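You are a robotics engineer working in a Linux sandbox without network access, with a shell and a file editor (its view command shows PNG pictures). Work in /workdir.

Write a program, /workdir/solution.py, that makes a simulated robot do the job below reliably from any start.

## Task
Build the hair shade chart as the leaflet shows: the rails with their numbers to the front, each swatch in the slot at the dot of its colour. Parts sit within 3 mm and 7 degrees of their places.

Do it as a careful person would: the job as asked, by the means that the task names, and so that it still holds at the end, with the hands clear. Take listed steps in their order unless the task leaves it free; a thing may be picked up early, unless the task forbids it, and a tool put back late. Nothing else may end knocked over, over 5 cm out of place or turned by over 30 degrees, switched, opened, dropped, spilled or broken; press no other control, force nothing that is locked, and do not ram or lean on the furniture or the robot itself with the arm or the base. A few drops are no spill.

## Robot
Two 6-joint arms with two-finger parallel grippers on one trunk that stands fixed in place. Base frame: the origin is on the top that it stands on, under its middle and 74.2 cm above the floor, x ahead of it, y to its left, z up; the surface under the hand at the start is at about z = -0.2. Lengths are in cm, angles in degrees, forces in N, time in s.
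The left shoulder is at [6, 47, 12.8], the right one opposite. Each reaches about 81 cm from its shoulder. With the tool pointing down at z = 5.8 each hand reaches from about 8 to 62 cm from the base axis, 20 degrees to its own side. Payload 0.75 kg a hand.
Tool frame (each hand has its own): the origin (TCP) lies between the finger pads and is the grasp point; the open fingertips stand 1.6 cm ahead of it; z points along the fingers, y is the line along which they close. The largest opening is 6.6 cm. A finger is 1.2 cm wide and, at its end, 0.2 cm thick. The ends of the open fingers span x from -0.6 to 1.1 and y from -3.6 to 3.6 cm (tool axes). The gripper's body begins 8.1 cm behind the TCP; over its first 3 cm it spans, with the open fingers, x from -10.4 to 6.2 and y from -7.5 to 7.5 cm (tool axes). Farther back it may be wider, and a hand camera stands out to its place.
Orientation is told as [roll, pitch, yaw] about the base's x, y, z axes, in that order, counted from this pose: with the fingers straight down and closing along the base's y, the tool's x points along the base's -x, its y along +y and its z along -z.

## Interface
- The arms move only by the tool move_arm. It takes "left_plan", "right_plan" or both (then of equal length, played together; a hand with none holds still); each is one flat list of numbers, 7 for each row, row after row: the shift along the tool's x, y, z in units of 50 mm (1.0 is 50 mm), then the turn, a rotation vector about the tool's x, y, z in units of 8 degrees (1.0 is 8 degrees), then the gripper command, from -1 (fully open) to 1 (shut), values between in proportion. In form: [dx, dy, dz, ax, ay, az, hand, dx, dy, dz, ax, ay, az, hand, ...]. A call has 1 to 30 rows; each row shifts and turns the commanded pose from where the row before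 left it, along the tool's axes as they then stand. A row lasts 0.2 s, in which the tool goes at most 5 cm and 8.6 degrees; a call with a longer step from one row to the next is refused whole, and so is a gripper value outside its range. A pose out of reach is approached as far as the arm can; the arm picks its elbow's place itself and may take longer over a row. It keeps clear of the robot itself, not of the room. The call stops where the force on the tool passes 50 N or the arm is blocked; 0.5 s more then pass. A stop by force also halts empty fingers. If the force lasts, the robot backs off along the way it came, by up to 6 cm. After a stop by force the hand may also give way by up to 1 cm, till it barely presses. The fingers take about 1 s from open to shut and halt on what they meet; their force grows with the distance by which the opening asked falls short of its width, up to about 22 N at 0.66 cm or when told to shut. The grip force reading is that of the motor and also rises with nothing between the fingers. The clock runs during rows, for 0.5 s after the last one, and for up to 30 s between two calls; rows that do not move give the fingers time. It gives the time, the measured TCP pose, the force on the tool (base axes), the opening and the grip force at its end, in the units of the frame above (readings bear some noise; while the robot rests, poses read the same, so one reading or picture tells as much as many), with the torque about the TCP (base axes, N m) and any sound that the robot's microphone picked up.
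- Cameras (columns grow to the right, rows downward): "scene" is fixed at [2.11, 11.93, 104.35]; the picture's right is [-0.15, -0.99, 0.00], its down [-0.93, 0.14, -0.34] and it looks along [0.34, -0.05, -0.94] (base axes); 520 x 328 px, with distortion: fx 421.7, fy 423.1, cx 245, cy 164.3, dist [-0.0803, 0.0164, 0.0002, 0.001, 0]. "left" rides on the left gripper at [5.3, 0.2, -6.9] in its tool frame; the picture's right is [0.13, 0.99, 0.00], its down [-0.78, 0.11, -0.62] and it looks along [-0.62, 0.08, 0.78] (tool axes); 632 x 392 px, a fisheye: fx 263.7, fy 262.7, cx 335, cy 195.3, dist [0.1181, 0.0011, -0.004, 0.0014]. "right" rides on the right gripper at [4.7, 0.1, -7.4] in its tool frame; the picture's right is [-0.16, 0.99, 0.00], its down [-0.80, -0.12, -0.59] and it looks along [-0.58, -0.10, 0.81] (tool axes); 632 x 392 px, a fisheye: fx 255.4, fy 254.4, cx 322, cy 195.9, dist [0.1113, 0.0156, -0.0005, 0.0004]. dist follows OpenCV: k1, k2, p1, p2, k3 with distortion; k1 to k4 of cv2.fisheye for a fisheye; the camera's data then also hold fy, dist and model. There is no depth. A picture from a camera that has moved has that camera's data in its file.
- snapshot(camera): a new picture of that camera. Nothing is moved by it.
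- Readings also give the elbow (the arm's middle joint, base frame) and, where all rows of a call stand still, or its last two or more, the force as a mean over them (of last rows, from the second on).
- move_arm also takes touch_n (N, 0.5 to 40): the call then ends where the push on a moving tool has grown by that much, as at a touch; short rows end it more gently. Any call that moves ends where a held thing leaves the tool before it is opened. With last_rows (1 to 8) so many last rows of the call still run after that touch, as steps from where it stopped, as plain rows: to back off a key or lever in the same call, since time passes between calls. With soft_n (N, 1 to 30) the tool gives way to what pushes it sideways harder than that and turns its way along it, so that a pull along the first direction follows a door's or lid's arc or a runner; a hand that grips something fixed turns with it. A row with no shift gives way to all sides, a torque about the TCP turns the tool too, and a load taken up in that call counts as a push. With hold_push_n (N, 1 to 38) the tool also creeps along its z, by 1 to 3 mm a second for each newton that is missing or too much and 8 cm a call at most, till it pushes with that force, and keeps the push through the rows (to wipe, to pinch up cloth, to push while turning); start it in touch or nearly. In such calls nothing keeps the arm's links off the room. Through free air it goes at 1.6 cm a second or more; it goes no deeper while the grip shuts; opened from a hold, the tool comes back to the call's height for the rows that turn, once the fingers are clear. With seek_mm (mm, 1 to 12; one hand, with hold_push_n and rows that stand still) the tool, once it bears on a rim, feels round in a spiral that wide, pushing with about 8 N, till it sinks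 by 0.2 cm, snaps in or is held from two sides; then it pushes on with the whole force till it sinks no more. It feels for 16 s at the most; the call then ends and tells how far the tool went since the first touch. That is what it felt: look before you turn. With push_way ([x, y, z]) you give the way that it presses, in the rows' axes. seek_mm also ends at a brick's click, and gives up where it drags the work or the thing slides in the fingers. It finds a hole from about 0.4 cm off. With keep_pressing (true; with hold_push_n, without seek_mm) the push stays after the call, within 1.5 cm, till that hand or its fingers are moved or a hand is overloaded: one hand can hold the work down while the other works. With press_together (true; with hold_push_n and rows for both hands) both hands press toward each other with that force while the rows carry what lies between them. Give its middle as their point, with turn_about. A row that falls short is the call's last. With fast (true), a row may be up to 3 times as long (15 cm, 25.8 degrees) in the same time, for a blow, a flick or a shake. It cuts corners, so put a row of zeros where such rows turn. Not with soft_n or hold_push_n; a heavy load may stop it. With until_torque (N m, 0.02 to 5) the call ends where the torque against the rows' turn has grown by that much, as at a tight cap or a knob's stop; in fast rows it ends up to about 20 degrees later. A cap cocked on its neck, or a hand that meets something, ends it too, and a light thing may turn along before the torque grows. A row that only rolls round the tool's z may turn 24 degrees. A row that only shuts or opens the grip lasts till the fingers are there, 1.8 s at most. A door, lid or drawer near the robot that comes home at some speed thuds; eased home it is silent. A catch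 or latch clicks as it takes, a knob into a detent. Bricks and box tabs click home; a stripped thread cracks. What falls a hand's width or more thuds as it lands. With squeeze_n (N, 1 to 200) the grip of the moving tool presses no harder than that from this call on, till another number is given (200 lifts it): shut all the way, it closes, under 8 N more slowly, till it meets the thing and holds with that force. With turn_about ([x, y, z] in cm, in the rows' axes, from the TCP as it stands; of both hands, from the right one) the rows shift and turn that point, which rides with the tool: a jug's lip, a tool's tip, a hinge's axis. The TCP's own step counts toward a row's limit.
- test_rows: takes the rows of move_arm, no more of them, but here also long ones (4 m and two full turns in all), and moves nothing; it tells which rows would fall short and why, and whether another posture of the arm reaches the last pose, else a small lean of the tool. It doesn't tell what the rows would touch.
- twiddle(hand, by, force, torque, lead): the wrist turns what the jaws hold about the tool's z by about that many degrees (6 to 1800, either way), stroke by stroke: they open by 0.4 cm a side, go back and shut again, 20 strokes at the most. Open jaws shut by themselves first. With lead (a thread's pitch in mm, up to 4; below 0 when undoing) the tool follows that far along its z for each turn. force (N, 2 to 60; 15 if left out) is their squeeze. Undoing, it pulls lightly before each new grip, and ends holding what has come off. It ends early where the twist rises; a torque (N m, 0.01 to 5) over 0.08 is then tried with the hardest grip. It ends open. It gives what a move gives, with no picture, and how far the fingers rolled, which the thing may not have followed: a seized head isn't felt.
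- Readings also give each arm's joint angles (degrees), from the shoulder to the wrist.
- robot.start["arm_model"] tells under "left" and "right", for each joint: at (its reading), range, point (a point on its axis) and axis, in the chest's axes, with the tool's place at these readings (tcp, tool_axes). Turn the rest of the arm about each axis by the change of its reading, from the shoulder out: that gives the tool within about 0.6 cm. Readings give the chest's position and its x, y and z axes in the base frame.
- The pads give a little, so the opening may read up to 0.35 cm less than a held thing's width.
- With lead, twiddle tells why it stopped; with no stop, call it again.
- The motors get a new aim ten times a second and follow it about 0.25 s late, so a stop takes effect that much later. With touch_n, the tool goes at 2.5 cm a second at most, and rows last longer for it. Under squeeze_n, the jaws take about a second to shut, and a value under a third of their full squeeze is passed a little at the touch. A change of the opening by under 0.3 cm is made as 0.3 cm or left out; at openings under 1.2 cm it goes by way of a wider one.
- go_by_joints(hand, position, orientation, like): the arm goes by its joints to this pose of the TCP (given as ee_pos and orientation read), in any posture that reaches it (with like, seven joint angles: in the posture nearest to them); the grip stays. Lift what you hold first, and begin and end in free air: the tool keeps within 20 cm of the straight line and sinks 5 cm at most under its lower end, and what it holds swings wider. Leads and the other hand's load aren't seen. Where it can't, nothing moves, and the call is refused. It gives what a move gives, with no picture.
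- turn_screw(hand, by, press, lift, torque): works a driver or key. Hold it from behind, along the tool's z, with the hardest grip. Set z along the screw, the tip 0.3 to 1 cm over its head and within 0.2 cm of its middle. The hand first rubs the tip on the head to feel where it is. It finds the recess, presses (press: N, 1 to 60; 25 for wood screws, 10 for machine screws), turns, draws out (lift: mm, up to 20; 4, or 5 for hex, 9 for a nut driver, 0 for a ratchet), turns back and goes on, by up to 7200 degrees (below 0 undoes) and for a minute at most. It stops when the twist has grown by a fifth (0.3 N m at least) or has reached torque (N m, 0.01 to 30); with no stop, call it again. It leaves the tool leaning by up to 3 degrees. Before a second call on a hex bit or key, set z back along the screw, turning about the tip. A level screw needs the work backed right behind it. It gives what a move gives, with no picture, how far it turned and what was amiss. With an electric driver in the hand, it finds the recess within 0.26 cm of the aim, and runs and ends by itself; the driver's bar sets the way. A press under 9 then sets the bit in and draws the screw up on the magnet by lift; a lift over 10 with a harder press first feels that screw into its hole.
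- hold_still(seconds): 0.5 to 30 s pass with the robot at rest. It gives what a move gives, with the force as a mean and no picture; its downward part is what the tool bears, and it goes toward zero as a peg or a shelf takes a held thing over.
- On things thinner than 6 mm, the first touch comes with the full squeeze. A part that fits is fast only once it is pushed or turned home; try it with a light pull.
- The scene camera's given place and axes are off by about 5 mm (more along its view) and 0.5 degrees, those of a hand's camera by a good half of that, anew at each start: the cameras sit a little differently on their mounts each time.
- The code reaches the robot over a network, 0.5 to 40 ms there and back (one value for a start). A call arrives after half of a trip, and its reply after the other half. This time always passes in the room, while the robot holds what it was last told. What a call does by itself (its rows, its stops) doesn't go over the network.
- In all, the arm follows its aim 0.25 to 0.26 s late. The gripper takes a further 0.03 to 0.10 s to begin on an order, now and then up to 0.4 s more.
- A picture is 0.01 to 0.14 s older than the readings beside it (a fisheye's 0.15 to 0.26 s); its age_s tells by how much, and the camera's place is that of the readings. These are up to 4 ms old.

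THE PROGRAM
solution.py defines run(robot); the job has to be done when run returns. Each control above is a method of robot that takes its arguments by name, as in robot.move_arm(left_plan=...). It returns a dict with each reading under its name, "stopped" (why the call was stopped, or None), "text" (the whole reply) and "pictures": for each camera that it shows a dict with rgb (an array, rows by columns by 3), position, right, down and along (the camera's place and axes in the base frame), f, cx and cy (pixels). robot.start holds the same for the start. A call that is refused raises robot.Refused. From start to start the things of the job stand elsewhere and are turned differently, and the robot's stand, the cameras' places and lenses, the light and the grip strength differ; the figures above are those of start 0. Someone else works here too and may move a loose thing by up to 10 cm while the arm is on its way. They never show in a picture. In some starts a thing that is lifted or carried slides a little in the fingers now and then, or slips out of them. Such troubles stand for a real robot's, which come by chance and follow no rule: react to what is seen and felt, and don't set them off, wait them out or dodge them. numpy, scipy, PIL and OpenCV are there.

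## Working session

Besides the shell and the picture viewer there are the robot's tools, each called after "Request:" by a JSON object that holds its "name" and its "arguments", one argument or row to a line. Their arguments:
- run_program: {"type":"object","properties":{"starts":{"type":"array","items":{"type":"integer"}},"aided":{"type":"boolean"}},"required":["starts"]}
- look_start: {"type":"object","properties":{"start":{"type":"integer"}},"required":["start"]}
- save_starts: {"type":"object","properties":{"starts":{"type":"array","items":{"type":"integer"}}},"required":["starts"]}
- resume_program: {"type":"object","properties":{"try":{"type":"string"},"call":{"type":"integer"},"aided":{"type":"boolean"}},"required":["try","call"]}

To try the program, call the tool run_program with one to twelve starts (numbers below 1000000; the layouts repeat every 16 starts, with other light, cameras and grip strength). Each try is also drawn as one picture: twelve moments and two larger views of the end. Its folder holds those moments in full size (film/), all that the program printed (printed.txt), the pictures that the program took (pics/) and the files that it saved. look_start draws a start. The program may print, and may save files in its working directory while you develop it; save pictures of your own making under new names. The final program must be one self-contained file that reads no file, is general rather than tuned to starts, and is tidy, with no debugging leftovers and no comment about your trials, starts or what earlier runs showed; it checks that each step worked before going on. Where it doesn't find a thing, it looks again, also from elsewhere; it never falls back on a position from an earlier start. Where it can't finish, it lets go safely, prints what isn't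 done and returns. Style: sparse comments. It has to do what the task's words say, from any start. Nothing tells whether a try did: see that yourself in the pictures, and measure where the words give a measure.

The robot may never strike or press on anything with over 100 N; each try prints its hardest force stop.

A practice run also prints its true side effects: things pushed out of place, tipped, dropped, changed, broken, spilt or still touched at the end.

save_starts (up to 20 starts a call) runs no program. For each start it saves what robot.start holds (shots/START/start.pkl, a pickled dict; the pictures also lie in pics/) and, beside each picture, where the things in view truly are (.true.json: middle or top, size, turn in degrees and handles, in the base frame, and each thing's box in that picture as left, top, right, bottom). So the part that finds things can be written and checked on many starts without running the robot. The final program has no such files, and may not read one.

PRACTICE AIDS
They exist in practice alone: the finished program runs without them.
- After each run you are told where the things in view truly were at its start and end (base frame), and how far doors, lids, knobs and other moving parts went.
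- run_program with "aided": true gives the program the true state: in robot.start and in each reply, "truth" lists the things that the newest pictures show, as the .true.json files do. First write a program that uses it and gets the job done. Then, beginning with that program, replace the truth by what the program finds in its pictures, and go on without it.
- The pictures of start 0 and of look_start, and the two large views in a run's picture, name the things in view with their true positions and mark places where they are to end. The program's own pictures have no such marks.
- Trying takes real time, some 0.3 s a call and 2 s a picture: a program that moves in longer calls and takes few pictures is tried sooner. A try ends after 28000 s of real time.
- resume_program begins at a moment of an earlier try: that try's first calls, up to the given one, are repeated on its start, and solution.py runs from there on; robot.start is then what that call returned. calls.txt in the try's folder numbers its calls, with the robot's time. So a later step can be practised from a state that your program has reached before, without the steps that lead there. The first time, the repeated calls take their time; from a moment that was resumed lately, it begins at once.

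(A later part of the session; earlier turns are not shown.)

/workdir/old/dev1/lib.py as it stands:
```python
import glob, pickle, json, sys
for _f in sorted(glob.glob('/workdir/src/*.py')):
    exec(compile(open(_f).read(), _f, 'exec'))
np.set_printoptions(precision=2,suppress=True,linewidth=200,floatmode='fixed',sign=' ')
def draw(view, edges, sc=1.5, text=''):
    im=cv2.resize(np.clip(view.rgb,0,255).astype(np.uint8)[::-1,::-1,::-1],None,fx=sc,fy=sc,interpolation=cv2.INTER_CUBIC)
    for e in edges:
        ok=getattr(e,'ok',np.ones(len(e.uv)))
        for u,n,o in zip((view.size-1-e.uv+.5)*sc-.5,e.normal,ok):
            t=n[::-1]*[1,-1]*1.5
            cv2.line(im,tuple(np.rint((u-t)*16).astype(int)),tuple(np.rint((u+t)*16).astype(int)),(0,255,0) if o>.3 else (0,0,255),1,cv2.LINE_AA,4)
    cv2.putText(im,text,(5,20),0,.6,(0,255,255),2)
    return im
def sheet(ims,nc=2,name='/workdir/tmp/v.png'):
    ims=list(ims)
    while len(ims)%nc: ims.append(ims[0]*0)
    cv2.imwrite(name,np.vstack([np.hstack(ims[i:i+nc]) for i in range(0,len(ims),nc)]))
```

```bash
cd /workdir && cat src/60_find.py src/70_plan.py
```

```text
# ---------------------------------------------------------------- finding the things

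# Colour of each shade's dot and of its tuft, by rail from the front to the back.
SHADES = {
    'natural': {'black': ((51, 44, 44), (13, 13, 14)), 'brown': ((112, 70, 50), (48, 28, 19)),
                'gold': ((197, 143, 70), (93, 60, 20)), 'beige': ((220, 188, 149), (131, 107, 77)),
                'white': ((235, 222, 211), (139, 134, 128))},
    'warm': {'red': ((188, 49, 55), (89, 13, 16)), 'orange': ((232, 117, 55), (124, 43, 12)),
             'yellow': ((241, 209, 78), (134, 106, 16)), 'pink': ((238, 143, 181), (145, 68, 97)),
             'cream': ((238, 222, 187), (134, 120, 89))},
    'cool': {'purple': ((134, 69, 168), (48, 18, 75)), 'blue': ((65, 101, 191), (16, 28, 87)),
             'teal': ((53, 176, 177), (10, 79, 83)), 'green': ((88, 168, 78), (23, 75, 21)),
             'grey': ((176, 171, 173), (74, 75, 79))}}

FALLEN = np.array([0.5, 0.5, 0.42, 3.2 * DEG, 8.2 * DEG, 2 * DEG])


def least_match(shape):
    """A rail also matches fairly well where it is off by one slot."""
    return 0.48 if shape is SWATCH else 0.72


def viewpoint(x, y, z, yaw=0, pitch=0):
    return shift((x, y, z)) @ turn(EZ, yaw) @ turn(EY, pitch) @ DOWN


def find_stand(world, arm):
    """Sets the chart frame on the large dark patch that the stand's edges fit."""
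    view = arm.snapshot()
    bright = np.clip(cv2.blur(view.rgb.mean(2), (3, 3)) / np.percentile(view.rgb, 75), 0.2, 0.55)
    inside = [(x, y, z) for x, z in ((-6, 1.3), (-3.5, 1.3), (0, 3.3), (4, 5.3), (8, 6.8)) for y in range(-11, 12, 2)]
    around = [(-9.5, y, 0) for y in range(-12, 13, 2)] + [(x, y, 0) for x in range(-7, 4, 2) for y in (-14.3, 14.3)]
    places = flat_poses(np.arange(20, 48, 0.8), np.arange(-18, 22, 0.8), np.arange(-24, 25, 3))
    T, merit = (inv(view.read) @ places)[:, :3], 0
    for points, sign in ((inside, -1), (around, 1)):
        for point in points:
            at = view.pixel(view.project(T @ (*point, world.scale())))
            merit += sign * np.where(view.beside_fingers[at], bright[at], 0.375) / len(points)
    before = world.memory()
    trials = [(0.5, before)]
    for place in distinct(places, merit, 2.0, 4):
        world.recall(before)
        world.origin = inv(shift(0.4 * EZ) @ place)
        world.fuse(view, arm)
        trials.append((world.stand.match, world.memory()))
    world.recall(max(trials, key=lambda trial: trial[0])[1])
    return world.stand.match > 0.5


def flat_poses(xs, ys, yaws):
    poses = np.array([turn(EZ, yaw) for yaw in yaws])[None].repeat(len(xs) * len(ys), 0)
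    poses[:, :, :2, 3] += np.array(list(product(xs, ys)))[:, None]
    return poses.reshape(-1, 4, 4)


def fallen_poses(poses, halves, ground):
    """These flat poses of a rectangle, raised and tilted till it lies on the ground's things with its middle lowest."""
    def cells(P):
        return np.clip(4 * (P[..., :2] + 64), 0, 511).astype(np.int32)

    relief, fallen = np.zeros((512, 512), np.float32), []
    for P in sorted((apply(T, frame) for shape, T in ground for frame in shape.frames), key=lambda P: P[:, 2].max()):
        cv2.fillConvexPoly(relief, cv2.convexHull(cells(P)), P[:, 2].max())
    xs, ys = (np.linspace(0.15 - half, half - 0.15, int(3 * half) + 1) for half in halves)
    slopes = np.tan(np.arange(-40, 41, 10) * DEG), np.tan(np.arange(-28, 29, 2) * DEG)
    for flat in np.array_split(poses, len(poses) // 400 + 1):
        at = cells(np.array(list(product(xs, ys, [0], [1]))) @ flat.transpose(0, 2, 1))
        height = relief[at[..., 1], at[..., 0]].reshape(-1, 1, len(xs), len(ys))
        height = (height - np.outer(slopes[0], xs)[..., None]).max(2, keepdims=True)
        height = (height - np.outer(slopes[1], ys)).max(3).reshape(len(flat), -1)
        angles = np.arctan(np.array(list(product(*slopes)))[height.argmin(1)]) * (-1, 1)
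        lying = flat.copy()
        lying[:, :3, :3] = flat[:, :3, :3] @ Rotation.from_euler('yx', angles).as_matrix()
        lying[:, 2, 3] = height.min(1)
        fallen.append(lying[(0.3 < lying[:, 2, 3]) & (lying[:, 2, 3] < 9)])
    return np.vstack(fallen)


def distinct(poses, merit, apart, count):
    """The best poses, no two of them alike."""
    poses, kept = poses[np.argsort(-merit)[:200 * count]], []
    while len(poses) and len(kept) < count:
        kept.append(poses[0])
        change = (poses - poses[0])[:, :3]
        poses = poses[(np.linalg.norm(change[..., 3], axis=1) > apart) | (np.abs(change[..., :3]).max((1, 2)) > 1.2)]
    return np.array(kept)


def likeness(shape, poses, views, tolerance, share=1.0):
    """How well the pictures' edges fit the shape at each pose, to within so many cm."""
    rows = shape.rows[RANDOM.random(len(shape.rows)) < share]
    good, total = np.zeros((2, len(poses)))
    for view, part in product(views, np.array_split(np.arange(len(poses)), len(poses) // 400 + 1)):
        T = inv(view.camera) @ poses[part]
        i, k = np.nonzero(facing(rows, -np.einsum('nij,ni->nj', T[:, :3, :3], T[:, :3, 3])))
        P = np.einsum('nij,nj->ni', T[i, :3, :3], rows[k, :3]) + T[i, :3, 3]
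        uv = view.project(P)
        ok = view.beside_fingers[view.pixel(uv)]
        i, k, P, uv = i[ok], k[ok], P[ok], uv[ok]
        tangent, inward = (view.project(P + 0.1 * np.einsum('nij,nj->ni', T[i, :3, :3], rows[k, c:c + 3])) - uv
                           for c in (3, 6))
        d = view.chamfer(uv, across(tangent, inward), rows[k, 15])
        d /= np.maximum(1.8, tolerance * view.focal[0] / np.linalg.norm(P, axis=1))
        weight = np.minimum(np.linalg.norm(tangent, axis=1) * 2.5, 1)
        good[part] += np.bincount(i, weight / (1 + d ** 2), len(part))
        total[part] += np.bincount(i, weight, len(part))
    return good / (total + 15 * share)


def improve(shape, poses, views, sigma, tries=14):
    """Lets each pose climb to the best fit near it; the moves are about the shape's middle."""
    middle, n = shape.frames[0].mean(0), len(poses)
    for size in 0.7 ** np.arange(6):
        moves = RANDOM.normal(size=(n * tries, 6)) * sigma * size
        moves[::tries] = 0
        trials = poses.repeat(tries, 0)
        turned = trials[:, :3, :3] @ Rotation.from_rotvec(moves[:, 3:]).as_matrix()
        trials[:, :3, 3] += moves[:, :3] + (trials[:, :3, :3] - turned) @ middle
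        trials[:, :3, :3] = turned
        merit = likeness(shape, trials, views, sigma[0] * size).reshape(n, tries)
        poses = trials[np.arange(n) * tries + merit.argmax(1)]
    return poses, merit.max(1)


def fit(shape, T, views, screens, sigma):
    """Refines a pose in pictures whose cameras are known; also tells which part of its edges was found."""
    first, edges = T, [e for view in views for e in visible_edges(view, [(shape, T)], screens) if e]
    for reach in (4, 3, 2, 2):
        A, moved = adjoint(T), to_twist(inv(first) @ T)
        for e in edges:
            e.project(T).measure(reach)
        H = sum((A.T @ e.information @ A for e in edges), np.diag(sigma ** -2.0))
        T = T @ from_twist(np.linalg.solve(H, sum(A.T @ e.pull for e in edges) - moved / sigma ** 2))
    return T, sum(e.found for e in edges) / (sum(e.expected for e in edges) + 8)


def outside(points, planes):
    """About how far each point lies outside a convex solid."""
    return (points @ planes[:, :3].T + planes[:, 3]).max(-1)


def overlap(a, A, b, B):
    inner = apply(inv(B) @ A, np.vstack([0.7 * frame + 0.3 * frame.mean(0) for frame in a.frames]))
    return any(outside(inner, planes).min() < 0 for planes in b.solids)


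def scan(shape, grids, views, screens, count):
    """Poses near those of the grids that the pictures bear out, with their match: the best first, none overlapping."""
    trials, found = [], []
    for poses, sigma in grids:
        for T in (T for other, T in screens if other is shape):
            poses = poses[outside((inv(T) @ poses)[:, :3] @ (*shape.frames[0].mean(0), 1), shape.solids[0]) > 0.3]
        poses = distinct(poses, likeness(shape, poses, views, 1.2 * sigma[0], 0.35), 3 * sigma[0], 12 + 8 * count)
        poses = distinct(*improve(shape, poses, views, sigma, 10 + 60 // count), 4 * sigma[0], 6 + 2 * count)
        trials += [fit(shape, T, views, screens, sigma + RESTING) for T in poses]
    for T, match in sorted(trials, key=lambda trial: -trial[1]):
        if not any(overlap(shape, T, shape, other) for other, _ in found):
            found.append((T, match))
    return found


def hues(colours, whole_set):
    """Colours told against the mean of their whole set, which takes out the exposure and the colour cast."""
    logs = np.log(colours / np.mean(whole_set, (0, 1)) + 0.15)
    return logs - 0.8 * logs.mean(2, keepdims=True)


def colour_of(T, points, normals, views, screens):
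    samples = []
    for view in views:
        shown = (unit(apply(inv(T), view.camera[:3, 3]) - points) * normals).sum(1) > 0.28
        samples.extend(colours_at(view, apply(T, points[shown]), screens))
    return np.median(samples, 0) if samples else np.full(3, 100.0)


def colour_patches(shape):
    """Points and normals on each of a rail's dots, or on a swatch's tuft."""
    if shape is RAIL:
        square = np.array(list(product((-0.15, 0.15), (-0.15, 0.15), [0])))
        return [(square + (DOT_X, y, z), EZ) for _, y, z in SLOTS]
    points, normals = tuft_surface(np.arange(24)[:, None] * np.pi / 12, np.linspace(4.7, 6.7, 6))
    return [(points.reshape(-1, 3), normals.reshape(-1, 3))]


def identify(world, kind, found, views):
    """Tells by their colours which of the missing rails or swatches were found."""
    shape, missing = kind[0].shape, [thing for thing in kind if thing.rest is None]
    screens = world.placed() + [(shape, T) for T in found]
    seen = [[colour_of(T, *patch, views, screens) for patch in colour_patches(shape)] for T in found]
    wanted = hues([t.shades for t in missing], [t.shades for t in kind])
    offered = hues(seen, [t.colours for t in kind if t.colours] or seen)
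    costs = ((wanted[:, None, :, None] - offered[:, None]) ** 2).sum(4)
    totals = [[c[linear_sum_assignment(c)].sum() for c in row] for row in costs]
    for i, j in zip(*linear_sum_assignment(totals)):
        pocket = [shift(p) for p in POCKETS if near(shape, found[j], shift(p))]
        missing[i].put(*((pocket[0], RACKED) if pocket else (found[j], RESTING)))
        if shape is RAIL and not missing[i].colours:
            for swatch, slot in zip(world.rows[kind.index(missing[i])], linear_sum_assignment(costs[i, j])[1]):
                swatch.seat = SLOTS[slot] - SLOT_DEPTH * EZ
        missing[i].colours = seen[j]


def likely_poses(shape, lo, hi, ground):
    """Grids of poses in a region, with their coarseness. With the ground given, the part may have fallen onto it."""
    def grid(step, yaws, halves=None):
        poses = flat_poses(np.arange(lo[0], hi[0], step), np.arange(lo[1], hi[1], step), yaws)
        return np.vstack([poses, fallen_poses(poses, halves, ground)]) if halves else poses

    if shape is SWATCH:
        yield grid(0.6, [-45, 0, 45, 90] if ground else [0]), spread(0.3, 0.02, 0.2, 15)
        if ground:
            yield grid(0.7, np.r_[0:360:15], (0.9, 3)) @ LYING, spread(0.35, 0.3, 7, 10)
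    elif not ground:
        yield grid(1, np.r_[-32:33:4] if shape is SIGN else np.r_[-32:33:4, 148:213:4]), spread(0.5, 0.02, 0.2, 2)
    elif shape is RAIL:
        yield grid(1, np.r_[0:360:4], (RAIL_HALF, 12.65)), FALLEN
    else:
        upright = grid(1, np.r_[-32:33:4], (SIGN_HALF, 10))
        yield np.vstack([upright @ turn(EY, lean) for lean in range(-40, 41, 8)]), FALLEN


def find(world, kind, views, lo, hi, ground=None):
    """Looks in a region for the missing ones of these like parts, and tells whether none is left."""
    shape, count = kind[0].shape, sum(thing.rest is None for thing in kind)
    taken = [(other.shape, other.pose()) for other in kind + [world.stand] if other.rest is not None]
    found = [T for T, match in scan(shape, likely_poses(shape, lo, hi, ground), views, world.placed(), count)
             if match > (0.7 if toppled(T) else min(least_match(shape), 0.62)) and (shape is SWATCH or not toppled(T))
             and not any(overlap(shape, T, *other) for other in taken)][:count]
    if found and shape is SIGN:
        world.sign.put(found[0], RESTING)
    elif found:
        identify(world, kind, found, views)
    return len(found) == count


def locate(world, thing, rest, views):
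    """Finds how a part lies that should have come to rest at this pose, and its match. It is lost if it is not near."""
    shape, screens = thing.shape, world.placed([thing])
    raised = np.array([shift(z * EZ) @ rest for z in np.linspace(0, 2, 30)])
    seated = [rest @ turn(EY, lean) for lean in ((0, 3, -3) if shape is SIGN else (0,))]
    trials = [fit(shape, T, views, screens, UNSETTLED)
              for T in [*seated, *distinct(*improve(shape, raised, views, spread(0.6, 0.5, 4, 4)), 0.25, 6)]]
    T, match = max(trials, key=lambda trial: trial[1] + 0.08 * near(shape, trial[0], rest))
    thing.put(T, UNSETTLED / 3)
    thing.mounted = near(shape, T, thing.home())
    if match < least_match(shape) - 0.1:
        thing.lose()
    return match


def near(shape, T, seat):
    """Whether a part is down in its seat, where it may lean a little."""
    off = apply(inv(seat) @ T, shape.frames[0]) - shape.frames[0]
    return abs(off[:, 2].mean()) < 0.32 and (np.abs(off) < (0.9, 0.7, 0.5)).all()


# ---------------------------------------------------------------- planning


class Solids:
    """Shapes at their poses, for telling how near they come to others."""

    def __init__(self, placed):
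        self.points = [apply(T, frame) for shape, T in placed for frame in shape.frames]
        self.planes = [planes @ inv(T) for shape, T in placed for planes in shape.solids]
        self.lo, self.hi = np.array([(P.min(0), P.max(0)) for P in self.points]).transpose(1, 0, 2)

    def room(self, placed, most=1.2):
        other = Solids(placed)
        gaps = np.maximum(self.lo[:, None] - other.hi, other.lo - self.hi[:, None]).max(2)
        for i, j in zip(*np.nonzero(gaps < most)):
            if gaps[i, j] < most:
                pairs = (self.points[i], other.planes[j]), (other.points[j], self.planes[i])
                most = min(most, max(gaps[i, j], min(outside(*pair).min() for pair in pairs)))
        return most


class Hold:
    """A way to hold a part. In the grip's frame the fingers close along x and lean along y, away from their arm.

    The camera rides on the arm's side if camera is 1, and on the other one if it is -1.
    """

    def __init__(self, grip, width, spare, lean, camera, cost):
        self.grip, self.width, self.gap = grip, width, width + spare
        self.lean, self.camera, self.cost = lean, camera, cost

    def hand(self, arm, T, height=0):
        attitude = turn(EX, -arm.side * self.lean) @ turn(EZ, -90 * arm.side * self.camera) @ DOWN
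        return T @ self.grip @ shift(height * EZ) @ attitude @ shift(-TIP * arm.world.scale())

    def depth(self, shape):
        """How far the fingertips reach below the part's top."""
        return apply(inv(self.grip), np.vstack(shape.frames))[:, 2].max()


def holds_for(shape, T):
    if shape is SIGN:
        return [Hold(shift((0, y, SIGN_HEIGHT - 2)), 2 * SIGN_HALF, 2.0, lean, camera,
                     abs(lean - 5) / 15 + y / 3 - camera / 2)
                for y, lean, camera in product((0, 2, 4, 6), (0, 10, 18, 25, 32, 40), (1, -1))]
    if shape is RAIL:
        wall = SLOTS[0, 0] - SLOT_HALF + RAIL_HALF
        ways = list(product((0, SLOTS[1, 1]), (0, 6, 12, 20), (1, -1)))
        return ([Hold(shift((0, y, 0.7)), 2 * RAIL_HALF, 0.8, lean, camera, lean / 15 + y / 2 - camera / 2)
                 for y, lean, camera in ways]
                + [Hold(shift((wall / 2 - RAIL_HALF, y - lean / 90, 0.85 + lean / 70)), wall, 0.8, lean, camera,
                        lean / 10 + y / 2 - camera / 2) for y, lean, camera in ways])
    if toppled(T):
        return [Hold(inv(LYING) @ shift((0, -1.5, 0.35 + abs(lean) / 250)), 2 * FOOT_HALF[1], spare, lean, camera,
                     abs(lean) / 40 - spare)
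                for spare, lean, camera in product((1.3, 0.7), range(-42, 43, 14), (1, -1))]
    return [Hold(shift(z * EZ), 2 * FOOT_HALF[0], spare, lean, camera, abs(lean - 10) / 20 + z / 2 - spare - camera)
            for z, spare, lean, camera in product((2.1, 4.6), (1.0, 0.6), (-10, 0, 10, 18, 25, 32), (1, -1))]


class Fit:
    """How a kind of part goes home.

    Slanted by a roll and a pitch, it lands with its first lead point near the mouth, is drawn to a stop and is then
    levelled, keeping one of the rolls. The mouth lies rim above the seat.
    """

    def __init__(self, leads, rim, slant, rolls, landing, stop, swing, aim):
        self.leads, self.rim, self.slant, self.rolls = np.array(leads), rim, slant, rolls
        self.landing, self.stop, self.swing, self.aim = np.array(landing), np.array(stop), swing, aim

    def pose(self, home, aside, height, slant):
        lead, tilt = self.leads[0], turn(EY, -slant[0]) @ turn(EX, slant[1])
        return home @ shift(lead + (*aside, self.rim + height)) @ tilt @ shift(-lead)

    def entry_slant(self, roll):
        return max(roll, self.slant[0]), self.slant[1]

    def depth(self, roll):
        return min(self.rim - 0.25, 0.1 + 5 / (roll + 1))

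    def tightest(self, home, roll):
        """The poses at which the hand has the least room: where it lets go and where the part lands."""
        return [self.pose(home, (0, 0), -self.depth(roll), (roll, 0)),
                self.pose(home, self.landing, -0.3, self.entry_slant(roll))]

    def miss(self, thing):
        """Where the lead points are, counted from their mouths."""
        return apply(inv(thing.home()) @ thing.pose(), self.leads) - self.leads - self.rim * EZ


def fit_of(shape, arm):
    s = arm.side
    if shape is SIGN:
        return Fit(leads=[-10 * s * EY, 10 * s * EY], rim=GROOVE_DEPTH, slant=(0, 4 * s), rolls=(0,),
                   landing=(0, 0.7 * s), stop=(0, -0.25 * s), swing=0.12, aim=0.05)
    if shape is RAIL:
        return Fit(leads=[-PEG_Y * s * EY, PEG_Y * s * EY], rim=1.42, slant=(0, 3 * s), rolls=(0, 3, 6),
                   landing=(0, 0), stop=(0, 0), swing=0.1, aim=0.08)
    return Fit(leads=[(-FOOT_HALF[0], FOOT_HALF[1] * s, 0)], rim=SLOT_DEPTH, slant=(8, -6 * s), rolls=(0, 3, 5, 7, 9),
               landing=(0.3, -0.35 * s), stop=(-0.3, 0.3 * s), swing=0, aim=0.15)


def reaches(arm, hand):
    q = arm.joints_for(hand)
    return (arm.chain.stretch(arm.chain.forward(q)) < REACH and abs(q[5]) < 168 * DEG and 15 * DEG < q[4] < 122 * DEG
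            and abs(q[3]) < 100 * DEG)


def approach_cost(arm, shape, hold, poses, obstacles):
    """How tight it is for the hand at these poses of a part and on the way up from the first."""
    hands = [hold.hand(arm, T) for T in poses]
    hands += [hold.hand(arm, poses[0], height) for height in (1.2, 2.5, hold.depth(shape) + 1.5)]
    body = np.vstack(arm.parts(hands[0])[1][0].frames)
    if apply(hands[0], body)[:, 2].min() < 0.7 or not all(reaches(arm, hand) for hand in hands):
        return np.inf
    room = obstacles.room(sum((arm.parts(hand, hold.gap) for hand in hands), []), 0.5)
    reserve = REACH - arm.chain.stretch(arm.world.to_base(hands[len(poses) - 1]))
    return 25 * (0.5 - room) ** 2 + 30 * max(0, 0.05 - room) + max(0, (2.5 if shape is SIGN else 1) - reserve) ** 2


class Plan:
    def __init__(self, cost, arm=None, hold=None, spot=None, roll=0):
        self.cost, self.arm, self.hold, self.spot, self.roll = cost, arm, hold, spot, roll

    def __lt__(self, other):
        return self.cost < other.cost


def plan_carry(world, thing, source, spots=()):
    """The best way to bring a part from a pose to its home, or else to one of some spots on the mat."""
    obstacles, best = Solids(world.placed([thing])), Plan(np.inf)
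    arms = [arm for arm in world.arms if arm.side * source[1, 3] > -13]
    for hold, arm in product(sorted(holds_for(thing.shape, source), key=lambda hold: hold.cost), arms):
        if hold.cost >= best.cost:
            break
        fit = fit_of(thing.shape, arm)
        failures = sum(np.allclose(grip, hold.grip, atol=0.4) for grip in thing.failed_grips)
        first = hold.cost + failures + approach_cost(arm, thing.shape, hold, [source], obstacles)
        for spot, roll in product(spots, [0]) if spots else product([None], fit.rolls):
            if first + roll / 5 < best.cost:
                poses = [spot] if spots else fit.tightest(thing.home(), roll)
                cost = first + roll / 5 + approach_cost(arm, thing.shape, hold, poses, obstacles)
                best = min(best, Plan(cost, arm, hold, spot, roll))
    return best


def free_spots(world, thing, places):
    obstacles = Solids(world.placed([thing]))
    return [spot for spot in (shift((x, y, 0)) for x, y in places) if obstacles.room([(thing.shape, spot)]) > 1]


def resting_place(world, plan, thing, source):
    """Where to put down a held part that cannot go home: on a free spot of the mat, or else where it came from."""
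    def cost(spot):
        return approach_cost(plan.arm, thing.shape, plan.hold, [spot], obstacles) + abs(spot[1, 3]) / 20

    obstacles = Solids(world.placed([thing]))
    places = {SWATCH: product([-11.5], range(-32, 30, 6)), RAIL: product(range(-10, 9, 2), [29]), SIGN: []}
    return min(free_spots(world, thing, places[thing.shape]), key=cost, default=source)


def plan_righting(world, swatch, spot):
    """Stands a fallen swatch up on a spot, or first lays it there if the hand has no room to lean where it is."""
    standing = [spot @ turn(EZ, yaw) for yaw in (0, 40, -40)]
    best = plan_carry(world, swatch, swatch.pose(), standing)
    if best.cost > 3.5:
        lying = [spot @ turn(EZ, yaw) @ LYING for yaw in range(0, 181, 45)]
        lying = [T for T in lying if plan_carry(world, swatch, T, standing).cost < 3.5]
        best = min(best, plan_carry(world, swatch, swatch.pose(), lying or standing))
    return best


def plan_step(world, thing):
    """The next carry for a part: home if an arm can do that well, or else to a spot on the mat for a new grip."""
    source = thing.pose()
    spots = free_spots(world, thing, product([-11.5], (-2, -8, 4)))[:1] if thing.shape is SWATCH else []
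    if toppled(source):
        return plan_righting(world, thing, spots[0]) if spots else Plan(np.inf)
    best = plan_carry(world, thing, source)
    if spots and best.cost > 3.5:
        relay = plan_carry(world, thing, source, spots)
        relay.cost += 3.5 + plan_carry(world, thing, spots[0]).cost
        best = min(best, relay)
    return best


def raised(hand, height):
    return shift(max(0, height - apply(hand, TIP)[2]) * EZ) @ hand


def route(world, arm, goal):
    """The stops of a low way to a pose on which the hand and its load keep clear of everything."""
    start, other = arm.hand(), world.other(arm)
    load = [thing for thing in world.things if thing.holder is arm]
    obstacles, tried = Solids(world.placed(load) + other.parts(other.hand())), []
    for height in np.arange(min(max(apply(start, TIP)[2], apply(goal, TIP)[2]), 21), 27, 2.5):
        for via in ((), (-3, 14 * arm.side), (-2, 27 * arm.side)):
            stops = [raised(start, height), raised(goal, height)]
            if via:
                stops[1:1] = [pose(stop[:3, :3], (*via, stop[2, 3])) for stop in stops]
            path = arm.path(stops[1:], 2.0, arm.joints_for(stops[0]))
            room = obstacles.room([part for hand in map(arm.hand, path) for part in
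                                   arm.parts(hand) + [(thing.shape, hand @ thing.local()) for thing in load]])
            if room > 1:
                return stops + [goal]
            tried.append((room, stops))
    return max(tried, key=lambda trial: trial[0])[1] + [goal]
```

```bash
cd /workdir && cat src/75_look.py src/80_job.py
```

```text
# ---------------------------------------------------------------- looking around

SHOVED = spread(0.4, 0, 0, 1.5)


def travel(world, arm, goal):
    arm.go(*route(world, arm, goal))


def park(world, arm):
    """Brings an idle hand to the post from which it watches the stand."""
    goal = viewpoint(-13, 22 * arm.side, 14, -52 * arm.side, -25)
    if np.linalg.norm((goal - arm.hand())[:3, 3]) > 3:
        travel(world, arm, goal)
        arm.open(7)


def tour(world, arm, stops):
    views = []
    for stop in stops:
        travel(world, arm, viewpoint(*stop))
        if arm.gap < 6:
            arm.open(7)
        views.append(world.look(arm, (world.stand, SHOVED, world.stand.pose())))
    return views


def survey(world):
    """Finds everything and, on the way, the errors of both arms."""
    left, right = world.arms
    right.jump((24, -30, 26))
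    for x, y in ((27, 7), (22, 14), (24, 1), (32, 12)):
        left.jump((x, y, 25))
        if find_stand(world, left):
            break
    else:
        raise Setback('the stand was not found')
    for arm, kinds, stops in (
            (left, [([world.sign], (0, 18), (24, 40)), (world.rails, (-18, 20), (14, 39))],
             [(-6, 12, 22, -30), (-2, 14, 21, -80), (0, 31, 21, -90), (-8, 32, 20, -40), (-12, 29, 19),
              (-3, 24, 21, 10)]),
            (right, [(world.swatches, (-17, -48), (17, -12))],
             [(-8, -18, 23, 20), (-2, -16, 19, 80), (0, -32, 20, 85), (-9, -36, 18, 30), (-12, -28, 18),
              (-4, -23, 19, -15), (2, -30, 19)])):
        views = tour(world, arm, stops)
        arm.sight_fingers(views)
        more = [(x, y * arm.side, 18, -yaw * arm.side) for x, y, yaw in
                ((3, 34, 50), (-9, 22, -20), (-14, 33, 15), (5, 23, 10), (-5, 38, 70), (-5, 29, 0))]
        for kind, lo, hi in kinds:
            while not find(world, kind, views[2:][-6:], lo, hi) and more:
                for thing in kind:
                    thing.rest, thing.colours = None, []
                views += tour(world, arm, [more.pop() for _ in range(3)])


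def gone(world, views):
    """The loose parts that these pictures do not show where they were."""
    def support(thing):
        edges = [view.edges[thing] for view in views if thing in view.edges]
        return (sum(e.found for e in edges) + 12) / (sum(e.expected for e in edges) + 15)
    return [thing for thing in world.known()[2:] if not thing.mounted and support(thing) < 0.42]


def found_at_home(world, thing, views):
    """Whether a part that was lost close to its place is seen in it or on it."""
    if thing.seat is None or thing.parent.rest is None or np.linalg.norm(thing.last - thing.home()[:2, 3]) > 6:
        return False
    if locate(world, thing, thing.home(), views) < 0.8 and not thing.mounted:
        thing.lose()
    return thing.rest is not None


def search(world, thing):
    """Looks for a lost part: round the place where it was last, and then all over the mat."""
    kind = [other for other in world.things if other.shape is thing.shape]
    wider = sorted(((-4, -22), (-2, -36), (-11, -5), (-11, 12), (0, 29)), key=lambda p: np.linalg.norm(p - thing.last))
    for focus in np.array([thing.last, *wider]):
        arm = world.left if focus[1] > 4 else world.right
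        park(world, world.other(arm))
        stops = [(*np.clip(focus + ahead * about_z(yaw * DEG)[:2, 0], (-15, -44), (9, 44)), 21, yaw)
                 for yaw, ahead in np.array([(0, -7), (0, 3), (40, -2), (80, -7), (80, 3)]) * (-arm.side, 1)]
        views = tour(world, arm, stops)
        ground, doubted = world.placed(), {other: other.pose() for other in gone(world, views)}
        for other in doubted:
            other.lose()
        if not found_at_home(world, thing, views):
            find(world, kind, views, focus - 14, focus + 14, ground)
        for other, T in doubted.items():
            if other.rest is None:
                locate(world, other, T, views)
        if thing.rest is not None:
            return


# ---------------------------------------------------------------- handling

NUDGED = spread(0.15, 0.02, 1.5, 3)
SLID = np.array([0.04, 0.01, 0.04, 0.7 * DEG, 2.5 * DEG, 0.2 * DEG])


def bring(thing, *poses, speed=0.5, free=True):
    thing.holder.go(*[T @ inv(thing.local()) for T in poses], speed=speed, free=free)


def rise(arm, height, way=EZ):
    arm.go(shift(height * way) @ arm.hand(), speed=0.8)


def holding(arm, hold):
    return abs(arm.gap * arm.world.scale() + 0.1 - hold.width) < 0.15 + 0.15 * hold.width


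def watch(world, thing, hold, both=False):
    """Sees, from that hand or from both, how the part lies in the fingers now."""
    arm = thing.holder
    if not holding(arm, hold):
        raise Setback('it slipped from the fingers')
    world.loosen([thing], SLID, arm.tips())
    for eye in (world.other(arm), arm) if both else (arm,):
        world.look(eye, (thing.parent, SHOVED, world.stand.pose()), (thing, SLID * (20, 1, 15, 3, 6, 1), arm.tips()))


def take(world, plan, thing):
    arm, hold = plan.arm, plan.hold
    depth = hold.depth(thing.shape)
    arm.set_gap(hold.gap + 1)
    travel(world, arm, hold.hand(arm, thing.pose(), depth + 1.5))
    footing = thing.pose() @ inv(LYING) if toppled(thing.pose()) else thing.pose()
    world.loosen([thing], spread(0.12, 0.01, 0.1, 1.2), footing)
    moved = gone(world, [world.look(arm, (thing, 3 * NUDGED, footing))])
    if thing.match < least_match(thing.shape) and thing not in moved:
        moved.append(thing)
    for other in moved:
        other.lose()
    if moved:
        raise Setback(f'the {moved[0].name} is not where it was')
    arm.set_gap(hold.gap)
    for height in (depth + 0.4, min(0.6 * depth, 1), 0):
        arm.go(hold.hand(arm, thing.pose(), height), speed=0.5)
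    arm.open(0)
    if not holding(arm, hold):
        thing.lose()
        raise Setback('the fingers missed it')
    world.loosen([thing], NUDGED, shift(thing.pose()[:3, 3]))
    world.look(arm)
    thing.pass_to(arm)
    thing.clamp(hold.grip)


def lift(world, plan, thing):
    arm, source = plan.arm, thing.pose()
    try:
        bring(thing, shift(2.8 * EZ) @ source)
    except Setback:
        bring(thing, shift(2.8 * EZ) @ source, speed=0.25)
    if arm.force[2] < -12:
        bring(thing, source, free=False)
        arm.open(plan.hold.gap)
        raise Setback('it is stuck')
    watch(world, thing, plan.hold)


def release(world, plan, thing, rest):
    """Lets go of a part that should come to rest at this pose, withdraws the hand and sees from two sides if it did."""
    arm, depth = plan.arm, plan.hold.depth(thing.shape)
    arm.open(plan.hold.gap)
    thing.put(rest, UNSETTLED)
    rise(arm, depth + 1.5, (rest @ plan.hold.grip)[:3, 2])
    locate(world, thing, rest, [world.look(arm), world.look(world.other(arm))])


def straighten(world, plan, sign):
    """Pinches the sign upright if it has tipped against the wall of its groove, and lets it settle in the fingers."""
    for _ in range(5):
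        if not sign.mounted or abs(apply(inv(sign.home()) @ sign.pose(), SIGN_HEIGHT * EZ)[0]) < 0.35:
            return
        for height in (1, 0):
            plan.arm.go(plan.hold.hand(plan.arm, sign.home(), height), speed=0.5)
        for gap in (0, plan.hold.width + 0.27):
            plan.arm.open(gap)
        release(world, plan, sign, sign.home())


def set_down(world, plan, thing):
    travel(world, plan.arm, shift(2 * EZ) @ plan.spot @ inv(thing.local()))
    watch(world, thing, plan.hold)
    bring(thing, shift(0.5 * EZ) @ plan.spot)
    for press in (0.08, 0.2):
        bring(thing, shift(-press * EZ) @ plan.spot, speed=0.2, free=False)
        if (thing.pose() - plan.spot)[2, 3] < 0.15:
            break
    release(world, plan, thing, plan.spot)


def swinging(thing, first, last, reach):
    """Poses from first to last between which the wrist swings the part to and fro along x."""
    arm, poses = thing.holder, []
    wrist = apply(inv(thing.local()), arm.chain.wrist * arm.world.scale())
    for i in range(6 if reach else 0):
        swing = shift(wrist) @ turn(EY, (-1) ** i * reach / wrist[2] / DEG) @ shift(-wrist)
        poses.append(first @ from_twist(to_twist(inv(first) @ last) * (i + 1) / 6) @ swing)
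    return poses + [last]


def engage(world, plan, thing, fit, attempt):
    """One go at getting all the lead points through their mouths."""
    slant, depth = fit.entry_slant(plan.roll), fit.depth(plan.roll)
    swing, long = fit.swing * min(1 + attempt / 2, 2), len(fit.leads) > 1
    landing, stop = min(1 + attempt / 4, 1.5) * np.array([fit.landing, fit.stop])

    def at(aside, height, tilt=slant):
        return fit.pose(thing.home(), aside, height, tilt)

    def push(*poses, speed):
        bring(thing, *poses, speed=speed, free=False)
        world.loosen(world.family(world.stand), spread(0.06, 0, 0, 0.25), world.stand.pose())
        world.loosen(world.family(thing.parent), spread(0.02, 0, 0, 0.1), thing.parent.pose())

    for height in (0.6, 0.4, 0.3, 0.25):
        bring(thing, at(landing, height))
        off = np.abs(fit.miss(thing)[0, :2] - landing).max()
        if off < fit.aim:
            break
    if off > 0.45:
        return False
    dip = swinging(thing, at(landing, 0.2), at(landing, -0.3), swing)
    for further in (1, 1.7, 2.2):
        push(*dip, at(stop * further, -0.55), at(stop / 2, -0.8), speed=0.2)
        if long:
            watch(world, thing, plan.hold, thing is world.sign)
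        miss, dip = fit.miss(thing)[0], []
        if miss[2] > -0.08:
            return False
        if miss[2] < -0.4 and not (long and miss[:2] @ unit(stop) < -0.08):
            break
    for _ in range(2):
        aside = np.clip(fit.miss(thing)[0, :2], -np.abs(stop), np.abs(stop))
        push(*swinging(thing, thing.pose(), at(aside, -depth, (plan.roll, 0)), swing), speed=0.4)
        watch(world, thing, plan.hold, thing is world.sign or attempt > 0)
        least = -fit.miss(thing)[:, 2].max()
        if not 0.33 < least < depth - 0.4:
            break
    return least > 0.33 and (np.abs(fit.miss(thing)[:, :2]) < (0.5, 0.7)).all()


def insert(world, plan, thing):
    arm, fit = plan.arm, fit_of(thing.shape, plan.arm)

    def above():
        return fit.pose(thing.home(), fit.landing, 1.3, fit.entry_slant(plan.roll))

    travel(world, arm, above() @ inv(thing.local()))
    for attempt in range(10 if thing is world.sign else 5):
        watch(world, thing, plan.hold, thing is world.sign or attempt > 0)
        if thing.shape is SWATCH and tilt_of(inv(arm.hand()) @ plan.hold.hand(arm, thing.pose())) > 15:
            raise Setback('it has turned in the fingers')
        try:
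            if engage(world, plan, thing, fit, attempt):
                break
        except Setback:
            if not holding(arm, plan.hold):
                raise
        bring(thing, shift(max(0, 0.6 - fit.miss(thing)[:, 2].min()) * EZ) @ thing.pose(), above())
    else:
        raise Setback('it does not go in')
    release(world, plan, thing, thing.home())
    if thing is world.sign:
        straighten(world, plan, thing)


def let_go(world, plan, thing, source):
    """Frees the hand after a setback. A part that it still holds is put down first."""
    arm, hold = plan.arm, plan.hold
    if thing.holder and holding(arm, hold):
        plan.spot = resting_place(world, plan, thing, source)
        with suppress(Setback):
            rise(arm, 2)
            set_down(world, plan, thing)
            return thing.lose()
    with suppress(Setback):
        arm.open(max(hold.gap, arm.gap + 0.6))
    if thing.holder:
        thing.lose()
    rise(arm, 6)


def carry(world, plan, thing):
    source = thing.pose()
    park(world, world.other(plan.arm))
    try:
        take(world, plan, thing)
        lift(world, plan, thing)
        (insert if plan.spot is None else set_down)(world, plan, thing)
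    except Setback:
        if thing.rest is not None and (not thing.holder or holding(plan.arm, plan.hold)):
            thing.failed_grips.append(plan.hold.grip)
        let_go(world, plan, thing, source)
        raise


# ---------------------------------------------------------------- the job

def install(world, thing):
    thing.searched = False
    for _ in range(9):
        if thing.mounted or thing.parent not in world.family(world.stand):
            return
        try:
            for lost in world.things:
                if lost.rest is None and not lost.searched:
                    search(world, lost)
                    lost.searched = True
            plan = Plan(np.inf) if thing.rest is None else plan_step(world, thing)
            if plan.cost > 60:
                return
            carry(world, plan, thing)
        except Setback as setback:
            print(f'{thing.name}: {setback}')


def fill(world, row):
    """Fills a rail outwards from where the right arm's reach ends, so that no swatch is in a camera's way."""
    row, far = sorted(row, key=lambda swatch: -swatch.seat[1]), []
    while row and row[0].rest is not None and plan_step(world, row[0]).spot is not None:
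        far.insert(0, row.pop(0))
    for swatch in far + row:
        install(world, swatch)


def inspect(world):
    """Checks from four sides that every part still sits in its place."""
    views = []
    for arm in world.arms:
        park(world, arm)
    for arm in world.arms:
        views += tour(world, arm, [(-6, 7 * arm.side, 21, -20 * arm.side, -5)])
        park(world, arm)
        views.append(world.look(arm))
    for thing in world.family(world.stand)[1:]:
        if thing.parent.rest is not None:
            locate(world, thing, thing.home(), views)


def build(world):
    survey(world)
    for _ in range(3):
        for thing in [world.sign] + world.rails:
            install(world, thing)
        for rail, row in zip(world.rails[::-1], world.rows[::-1]):
            fill(world, [swatch for swatch in row if rail.mounted and not swatch.mounted])
        done = world.family(world.stand)
        inspect(world)
        if world.family(world.stand) == done:
            break


def run(robot):
    world = World(robot)
    try:
        build(world)
    except (Setback, robot.Refused) as setback:
        print(f'Stopped: {setback}')
        for arm in world.arms:
            with suppress(Setback, robot.Refused):
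                arm.go(raised(arm.hand(), 20))
    left = [thing.name for thing in world.things[2:] if thing not in world.family(world.stand)]
    print('Not in place: ' + ', '.join(left) if left else 'The chart is complete.')
```

```bash
cd /workdir && cat dev/t27.py dev/lib.py dev/x8.py dev/mk.sh && ls runs | tail -14 && head -c 5000 tmp/a156.txt
```

```text
# t27.py PREFIX : replays the first round of all swatch searches; candidates with colours
exec(open('/workdir/dev/lib.py').read())
os.chdir('/workdir/tmp/out'); LOGF[0]=io.StringIO(); n=[0]; CUR=[]
def _as(r,shape,grids,views,screens,count):
    w,t=CUR; k=0
    for T,m in r:
        if any(overlap(shape,T,o.shape,o.pose()) for o in w.swatches+[w.stand] if o.rest is not None) or k>=3: continue
        k+=1; P=np.array(list(product((-.587,.587),(-.6,0,.6),(.4,1,1.4))))
        _print('   %.2f'%m,apply(T,(0,0,1.5)),'tilt %3d'%tilt_of(T),'foot',colour_of(T,P,unit(P*EX),views,screens).astype(int),'tuft',colour_of(T,*colour_patches(shape)[0],views,screens).astype(int),'bench' if overlap(shape,T,BENCH,np.eye(4)) else '')
around('scan',None,_as)
around('gone',None,lambda r,*a:r and _print('gone',[t.name for t in r]))
def _bt(*a):
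    n[0]+=1
    if n[0]>1: raise Done
around('tour',_bt)
for d in sorted(glob.glob('/workdir/runs/%s*'%sys.argv[1])):
    for l in open(d+'/log.txt'):
        if 'SEARCH' in l and 'swatch' in l:
            run_,ck=d.split('/')[-1],int(l[1:l.index(']')]); n[0]=0
            if len(sys.argv)>2 and str(ck) not in sys.argv[2:]: continue
            w=at_call(run_,ck,ck+1); t=[t for t in w.things if t.name in l][0]; t.last=np.array(l.split('[')[-1].strip(']\n').split(),float); CUR[:]=w,t
            _print(run_,ck,t.name,t.last,np.array(t.colours).astype(int))
            try: search(w,t); _print('   ->',pstr(plan_step(w,t)))
            except Done: _print('   not found')
import glob, pickle, json, sys
for _f in sorted(glob.glob('/workdir/src/*.py'))+['/workdir/dev/debug.py']:
    exec(compile(open(_f).read(), _f, 'exec'))
OUT[0]='/workdir/tmp/out'; os.makedirs(OUT[0],exist_ok=True); LOGF[0]=sys.stdout
time.sleep=lambda s:None
def unpack(r):
    d=dict(r); d['pictures']={k:{**v,'rgb':cv2.imdecode(v['rgb'],1)} for k,v in r['pictures'].items()}; return d
def read_tape(run):
    f=open(f'/workdir/runs/{run}/tape.pkl','rb'); out=[]
    try:
        while True: out.append(pickle.load(f))
    except Exception: return out[0] if isinstance(out[0],list) else out
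class Replay:
    class Refused(Exception): pass
    def __init__(s,run): s.tape=read_tape(run); s.start=unpack(s.tape[0][2]); s.i=0; s.last=s.start
    def __getattr__(s,n):
        def f(**k):
            while s.i+1<len(s.tape) and s.tape[s.i+1][0]!='snapshot': s.i+=1; s.last=s.tape[s.i][2]
            if n!='snapshot': return s.last
            s.i+=1; CLOCK[1]=s.i; return unpack(s.tape[s.i][2])
        return f
def sheet(ims,nc=2,name='/workdir/tmp/v.png'):
    ims=list(ims)
    while len(ims)%nc: ims.append(ims[0]*0)
    cv2.imwrite(name,np.vstack([np.hstack(ims[i:i+nc]) for i in range(0,len(ims),nc)]))
import io
RUNS=['008_start0','008_start1','008_start2','008_start3','008_start8','009_start5','009_start7','009_start12','009_start15']
def truths(rep):
    d={}
    for n,k,r in rep.tape:
        t=r.get('truth')
        if t is None: continue
        yield n,t
def moves(run,name):
    """(call, kind, nrows, cmd joints, read joints, rotated?, force) for each move of an arm."""
    rep=Replay(run); ch=Chain(rep.start,name); aim=None; out=[]
    for i,(n,k,r) in enumerate(rep.tape):
        if n=='go_by_joints' and k['hand']==name: aim=read_pose(k['position'],k['orientation']); rows=np.ones((1,7))
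        elif n=='move_arm' and name+'_plan' in k and aim is not None:
            rows=np.array(k[name+'_plan']).reshape(-1,7)
            for x in rows: aim=aim@from_twist(np.r_[x[:3]*5,x[3:6]*8*DEG])
        else: continue
        T=read_pose(r[name+'_ee_pos'],r[name+'_orientation'])
        if r['stopped']: aim=None; continue
        out.append((i,len(rows),ch.inverse(aim)/DEG,ch.inverse(T)/DEG,bool(np.abs(rows[:,3:6]).max()>0),np.array(r[name+'_wrist_force'])))
    return out
def at_call(run,ck,n):
    """World from checkpoint ck, with the replay set so that the next snapshot is call n."""
    rep=Replay(run); w=load(World(rep),'/workdir/runs/%s/w%d.pkl'%(run,ck))
    for nme,k,r in rep.tape[ck+1:n]:
        for a in w.arms:
            if a.name+'_plan' in k: a.note(r)
    rep.i=n-1
    return w
class Done(Exception): pass
def swatch_views(run):
    global find
    keep=find; got=[]
    def f(w,kind,views,lo,hi):
        if kind[0].shape is SWATCH: got.extend([views,lo,hi]); raise Done
        return True
    find=f; old=LOGF[0]; LOGF[0]=io.StringIO(); w=World(Replay(run))
    try: survey(w)
    except Done: pass
    find=keep; LOGF[0]=old
    return w,*got
# drops the carried parts at random rows of their way; only the first steps of the job
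DROPS={}; ARMED=[None]; RNG=np.random.default_rng(int(time.time()*1000)%2**31); N_DROP={'rail':0,'sign':0,'swatch':1}
_insert=insert
def insert(w,p,t):
    if DROPS.get(t.name,0)<N_DROP[t.name.split()[-1]]: DROPS[t.name]=DROPS.get(t.name,0)+1; ARMED[0]=p if RNG.random()<.45 else None
    _insert(w,p,t)
LEFT=[0]
around('send',lambda a,aims,**k:LEFT.__setitem__(0,len(aims)),None,Arm)
class Dropper:
    def __init__(s,r): s.r=r; s.start=r.start; s.Refused=r.Refused
    def __getattr__(s,n): return getattr(s.r,n)
    def move_arm(s,**k):
        p=ARMED[0]
        if p is None: return s.r.move_arm(**k)
        key=p.arm.name+'_plan'; rows=np.array(k[key]).reshape(-1,7)
        if LEFT[0]>40 and RNG.random()<.6: LEFT[0]-=30; return s.r.move_arm(**k)
        ARMED[0]=None; n=int(RNG.uniform(.3,.85)*len(rows))
        log('DROP at row',n,'of',len(rows)); rows=rows[:n+1]; rows[-1,6]=1-(p.hold.width+.35)/3.3
        r=dict(s.r.move_arm(**{key:[float(v) for v in rows.ravel()]})); r['stopped']='injected'; r[p.arm.name+'_finger_gap']=0.0
        return r
main=run
run=wrap(lambda r:main(Dropper(r)))
#!/bin/bash
cd /workdir; cat src/*.py dev/debug.py "$@" > solution.py; python3 -c "exec(open('solution.py').read())"
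026_start144
026_start147
027_start148
027_start149
027_start150
027_start151
027_start152
027_start153
027_start154
027_start155
028_start156
028_start157
028_start158
028_start159
028_start156 238 blue swatch [ 0.63 -3.84] [[  22   41  131]]
   0.87 [-4.22 -3.24  3.83] tilt  91 foot [ 224  250  254] tuft [  50   72  160] 
   -> right c8.6 [0.3, 0.0, 1.5] w1.8 sp0.7 lean 0 cam -1 roll 0 spot [-11.50  -5.00   0.62] tilt 90
028_start156 457 pink swatch [ -1.34 -12.52] [[ 152   84  127]]
   0.85 [  0.16 -15.71   0.63] tilt  89 foot [ 188  209  233] tuft [ 140   84  126] 
   0.68 [  0.77 -18.49   0.70] tilt  97 foot [ 58  68  81] tuft [ 65  75  89] bench
   0.54 [  3.88 -11.12   7.65] tilt  93 foot [ 142  186  229] tuft [ 120  157  196] 
   -> right c32.7 [0.3, 0.0, 1.5] w1.8 sp0.7 lean 0 cam -1 roll 0 spot [-11.50  -5.00   0.62] tilt 90
028_start156 544 brown swatch [ -3.05 -13.61] [[ 48  35  28]]
   0.64 [  9.46 -26.39   0.20] tilt  79 foot [ 100  100  100] tuft [ 60  71  84] bench
   0.63 [  2.43 -11.40   6.34] tilt  96 foot [ 18  23  32] tuft [  86  101  110] 
   0.52 [ -2.79 -16.91   0.93] tilt  85 foot [ 200  222  245] tuft [ 50  40  36] 
   not found
028_start156 559 brown swatch [  9.55 -20.02] [[ 57  67  80]]
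   0.51 [  0.70 -18.25   1.11] tilt  90 foot [ 55  65  78] tuft [ 57  67  80] bench
   0.26 [ 19.60 -21.35   1.54] tilt   0 foot [ 100  100  100] tuft [ 95  95  90] bench
   0.00 [ 22.68 -21.32   1.49] tilt   0 foot [ 100  100  100] tuft [ 100  100  100] 
   not found
028_start156 606 brown swatch [ -3.19 -15.47] [[ 47  37  34]]
   0.83 [  0.20 -15.68   0.52] tilt  87 foot [ 197  219  243] tuft [ 138   80  121] 
   0.73 [  8.95 -18.44   1.08] tilt 101 foot [ 49  57  64] tuft [ 60  72  85] bench
   0.63 [  2.49 -11.34   6.18] tilt  89 foot [ 20  25  34] tuft [  95  116  130] 
   -> right c44.7 [0.2, 0.0, 1.5] w1.8 sp0.7 lean -28 cam -1 roll 0 spot [-11.50  -5.00   0.62] tilt 90
028_start156 675 brown swatch [ 11.74  40.10] [[ 44  55  61]]
   0.84 [ 11.86  38.59   0.27] tilt  89 foot [ 100  100  100] tuft [ 66  76  82] bench
   0.70 [ 11.88  31.31   0.17] tilt  88 foot [ 100  100  100] tuft [ 75  86  94] bench
   0.55 [ 13.09  38.53   1.59] tilt  74 foot [ 68  78  86] tuft [ 72  83  90] bench
   -> left c62.0 [0.2, 0.0, 1.5] w1.8 sp1.3 lean 14 cam -1 roll 0 spot [-9.38 -4.12  0.62] tilt 90
028_start156 698 brown swatch [ 13.03  39.18] [[ 101  116  124]]
   0.78 [ 11.80  28.57   0.54] tilt 103 foot [ 100  100  100] tuft [ 65  75  82] bench
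   0.73 [ 11.63  33.78   0.78] tilt  97 foot [ 100  100  100] tuft [ 67  78  84] bench
   0.55 [ 11.47  34.65   2.54] tilt 107 foot [ 65  75  82] tuft [ 40  47  53] bench
   -> left c26.7 [0.3, 0.0, 1.5] w1.8 sp1.3 lean 0 cam -1 roll 0 spot [-8.50 -2.00  0.62] tilt 90
028_start156 740 gold swatch [ -2.65 -13.52] [[ 99  77  27]]
   0.82 [ -2.33 -16.98   1.10] tilt  93 foot [ 209  232  253] tuft [ 92  73  61] 
   0.75 [ -2.45 -25.99   0.58] tilt 100 foot [ 224  249  254] tuft [ 145  125   74] 
   0.61 [  8.60 -18.47   1.10] tilt  99 foot [ 53  61  73] tuft [ 61  72  87] bench
   -> right c-0.8 [0.2, 0.0, 1.5] w1.8 sp1.3 lean 14 cam -1 roll 0 spot [-11.50  -5.00   0.62] tilt 90
```

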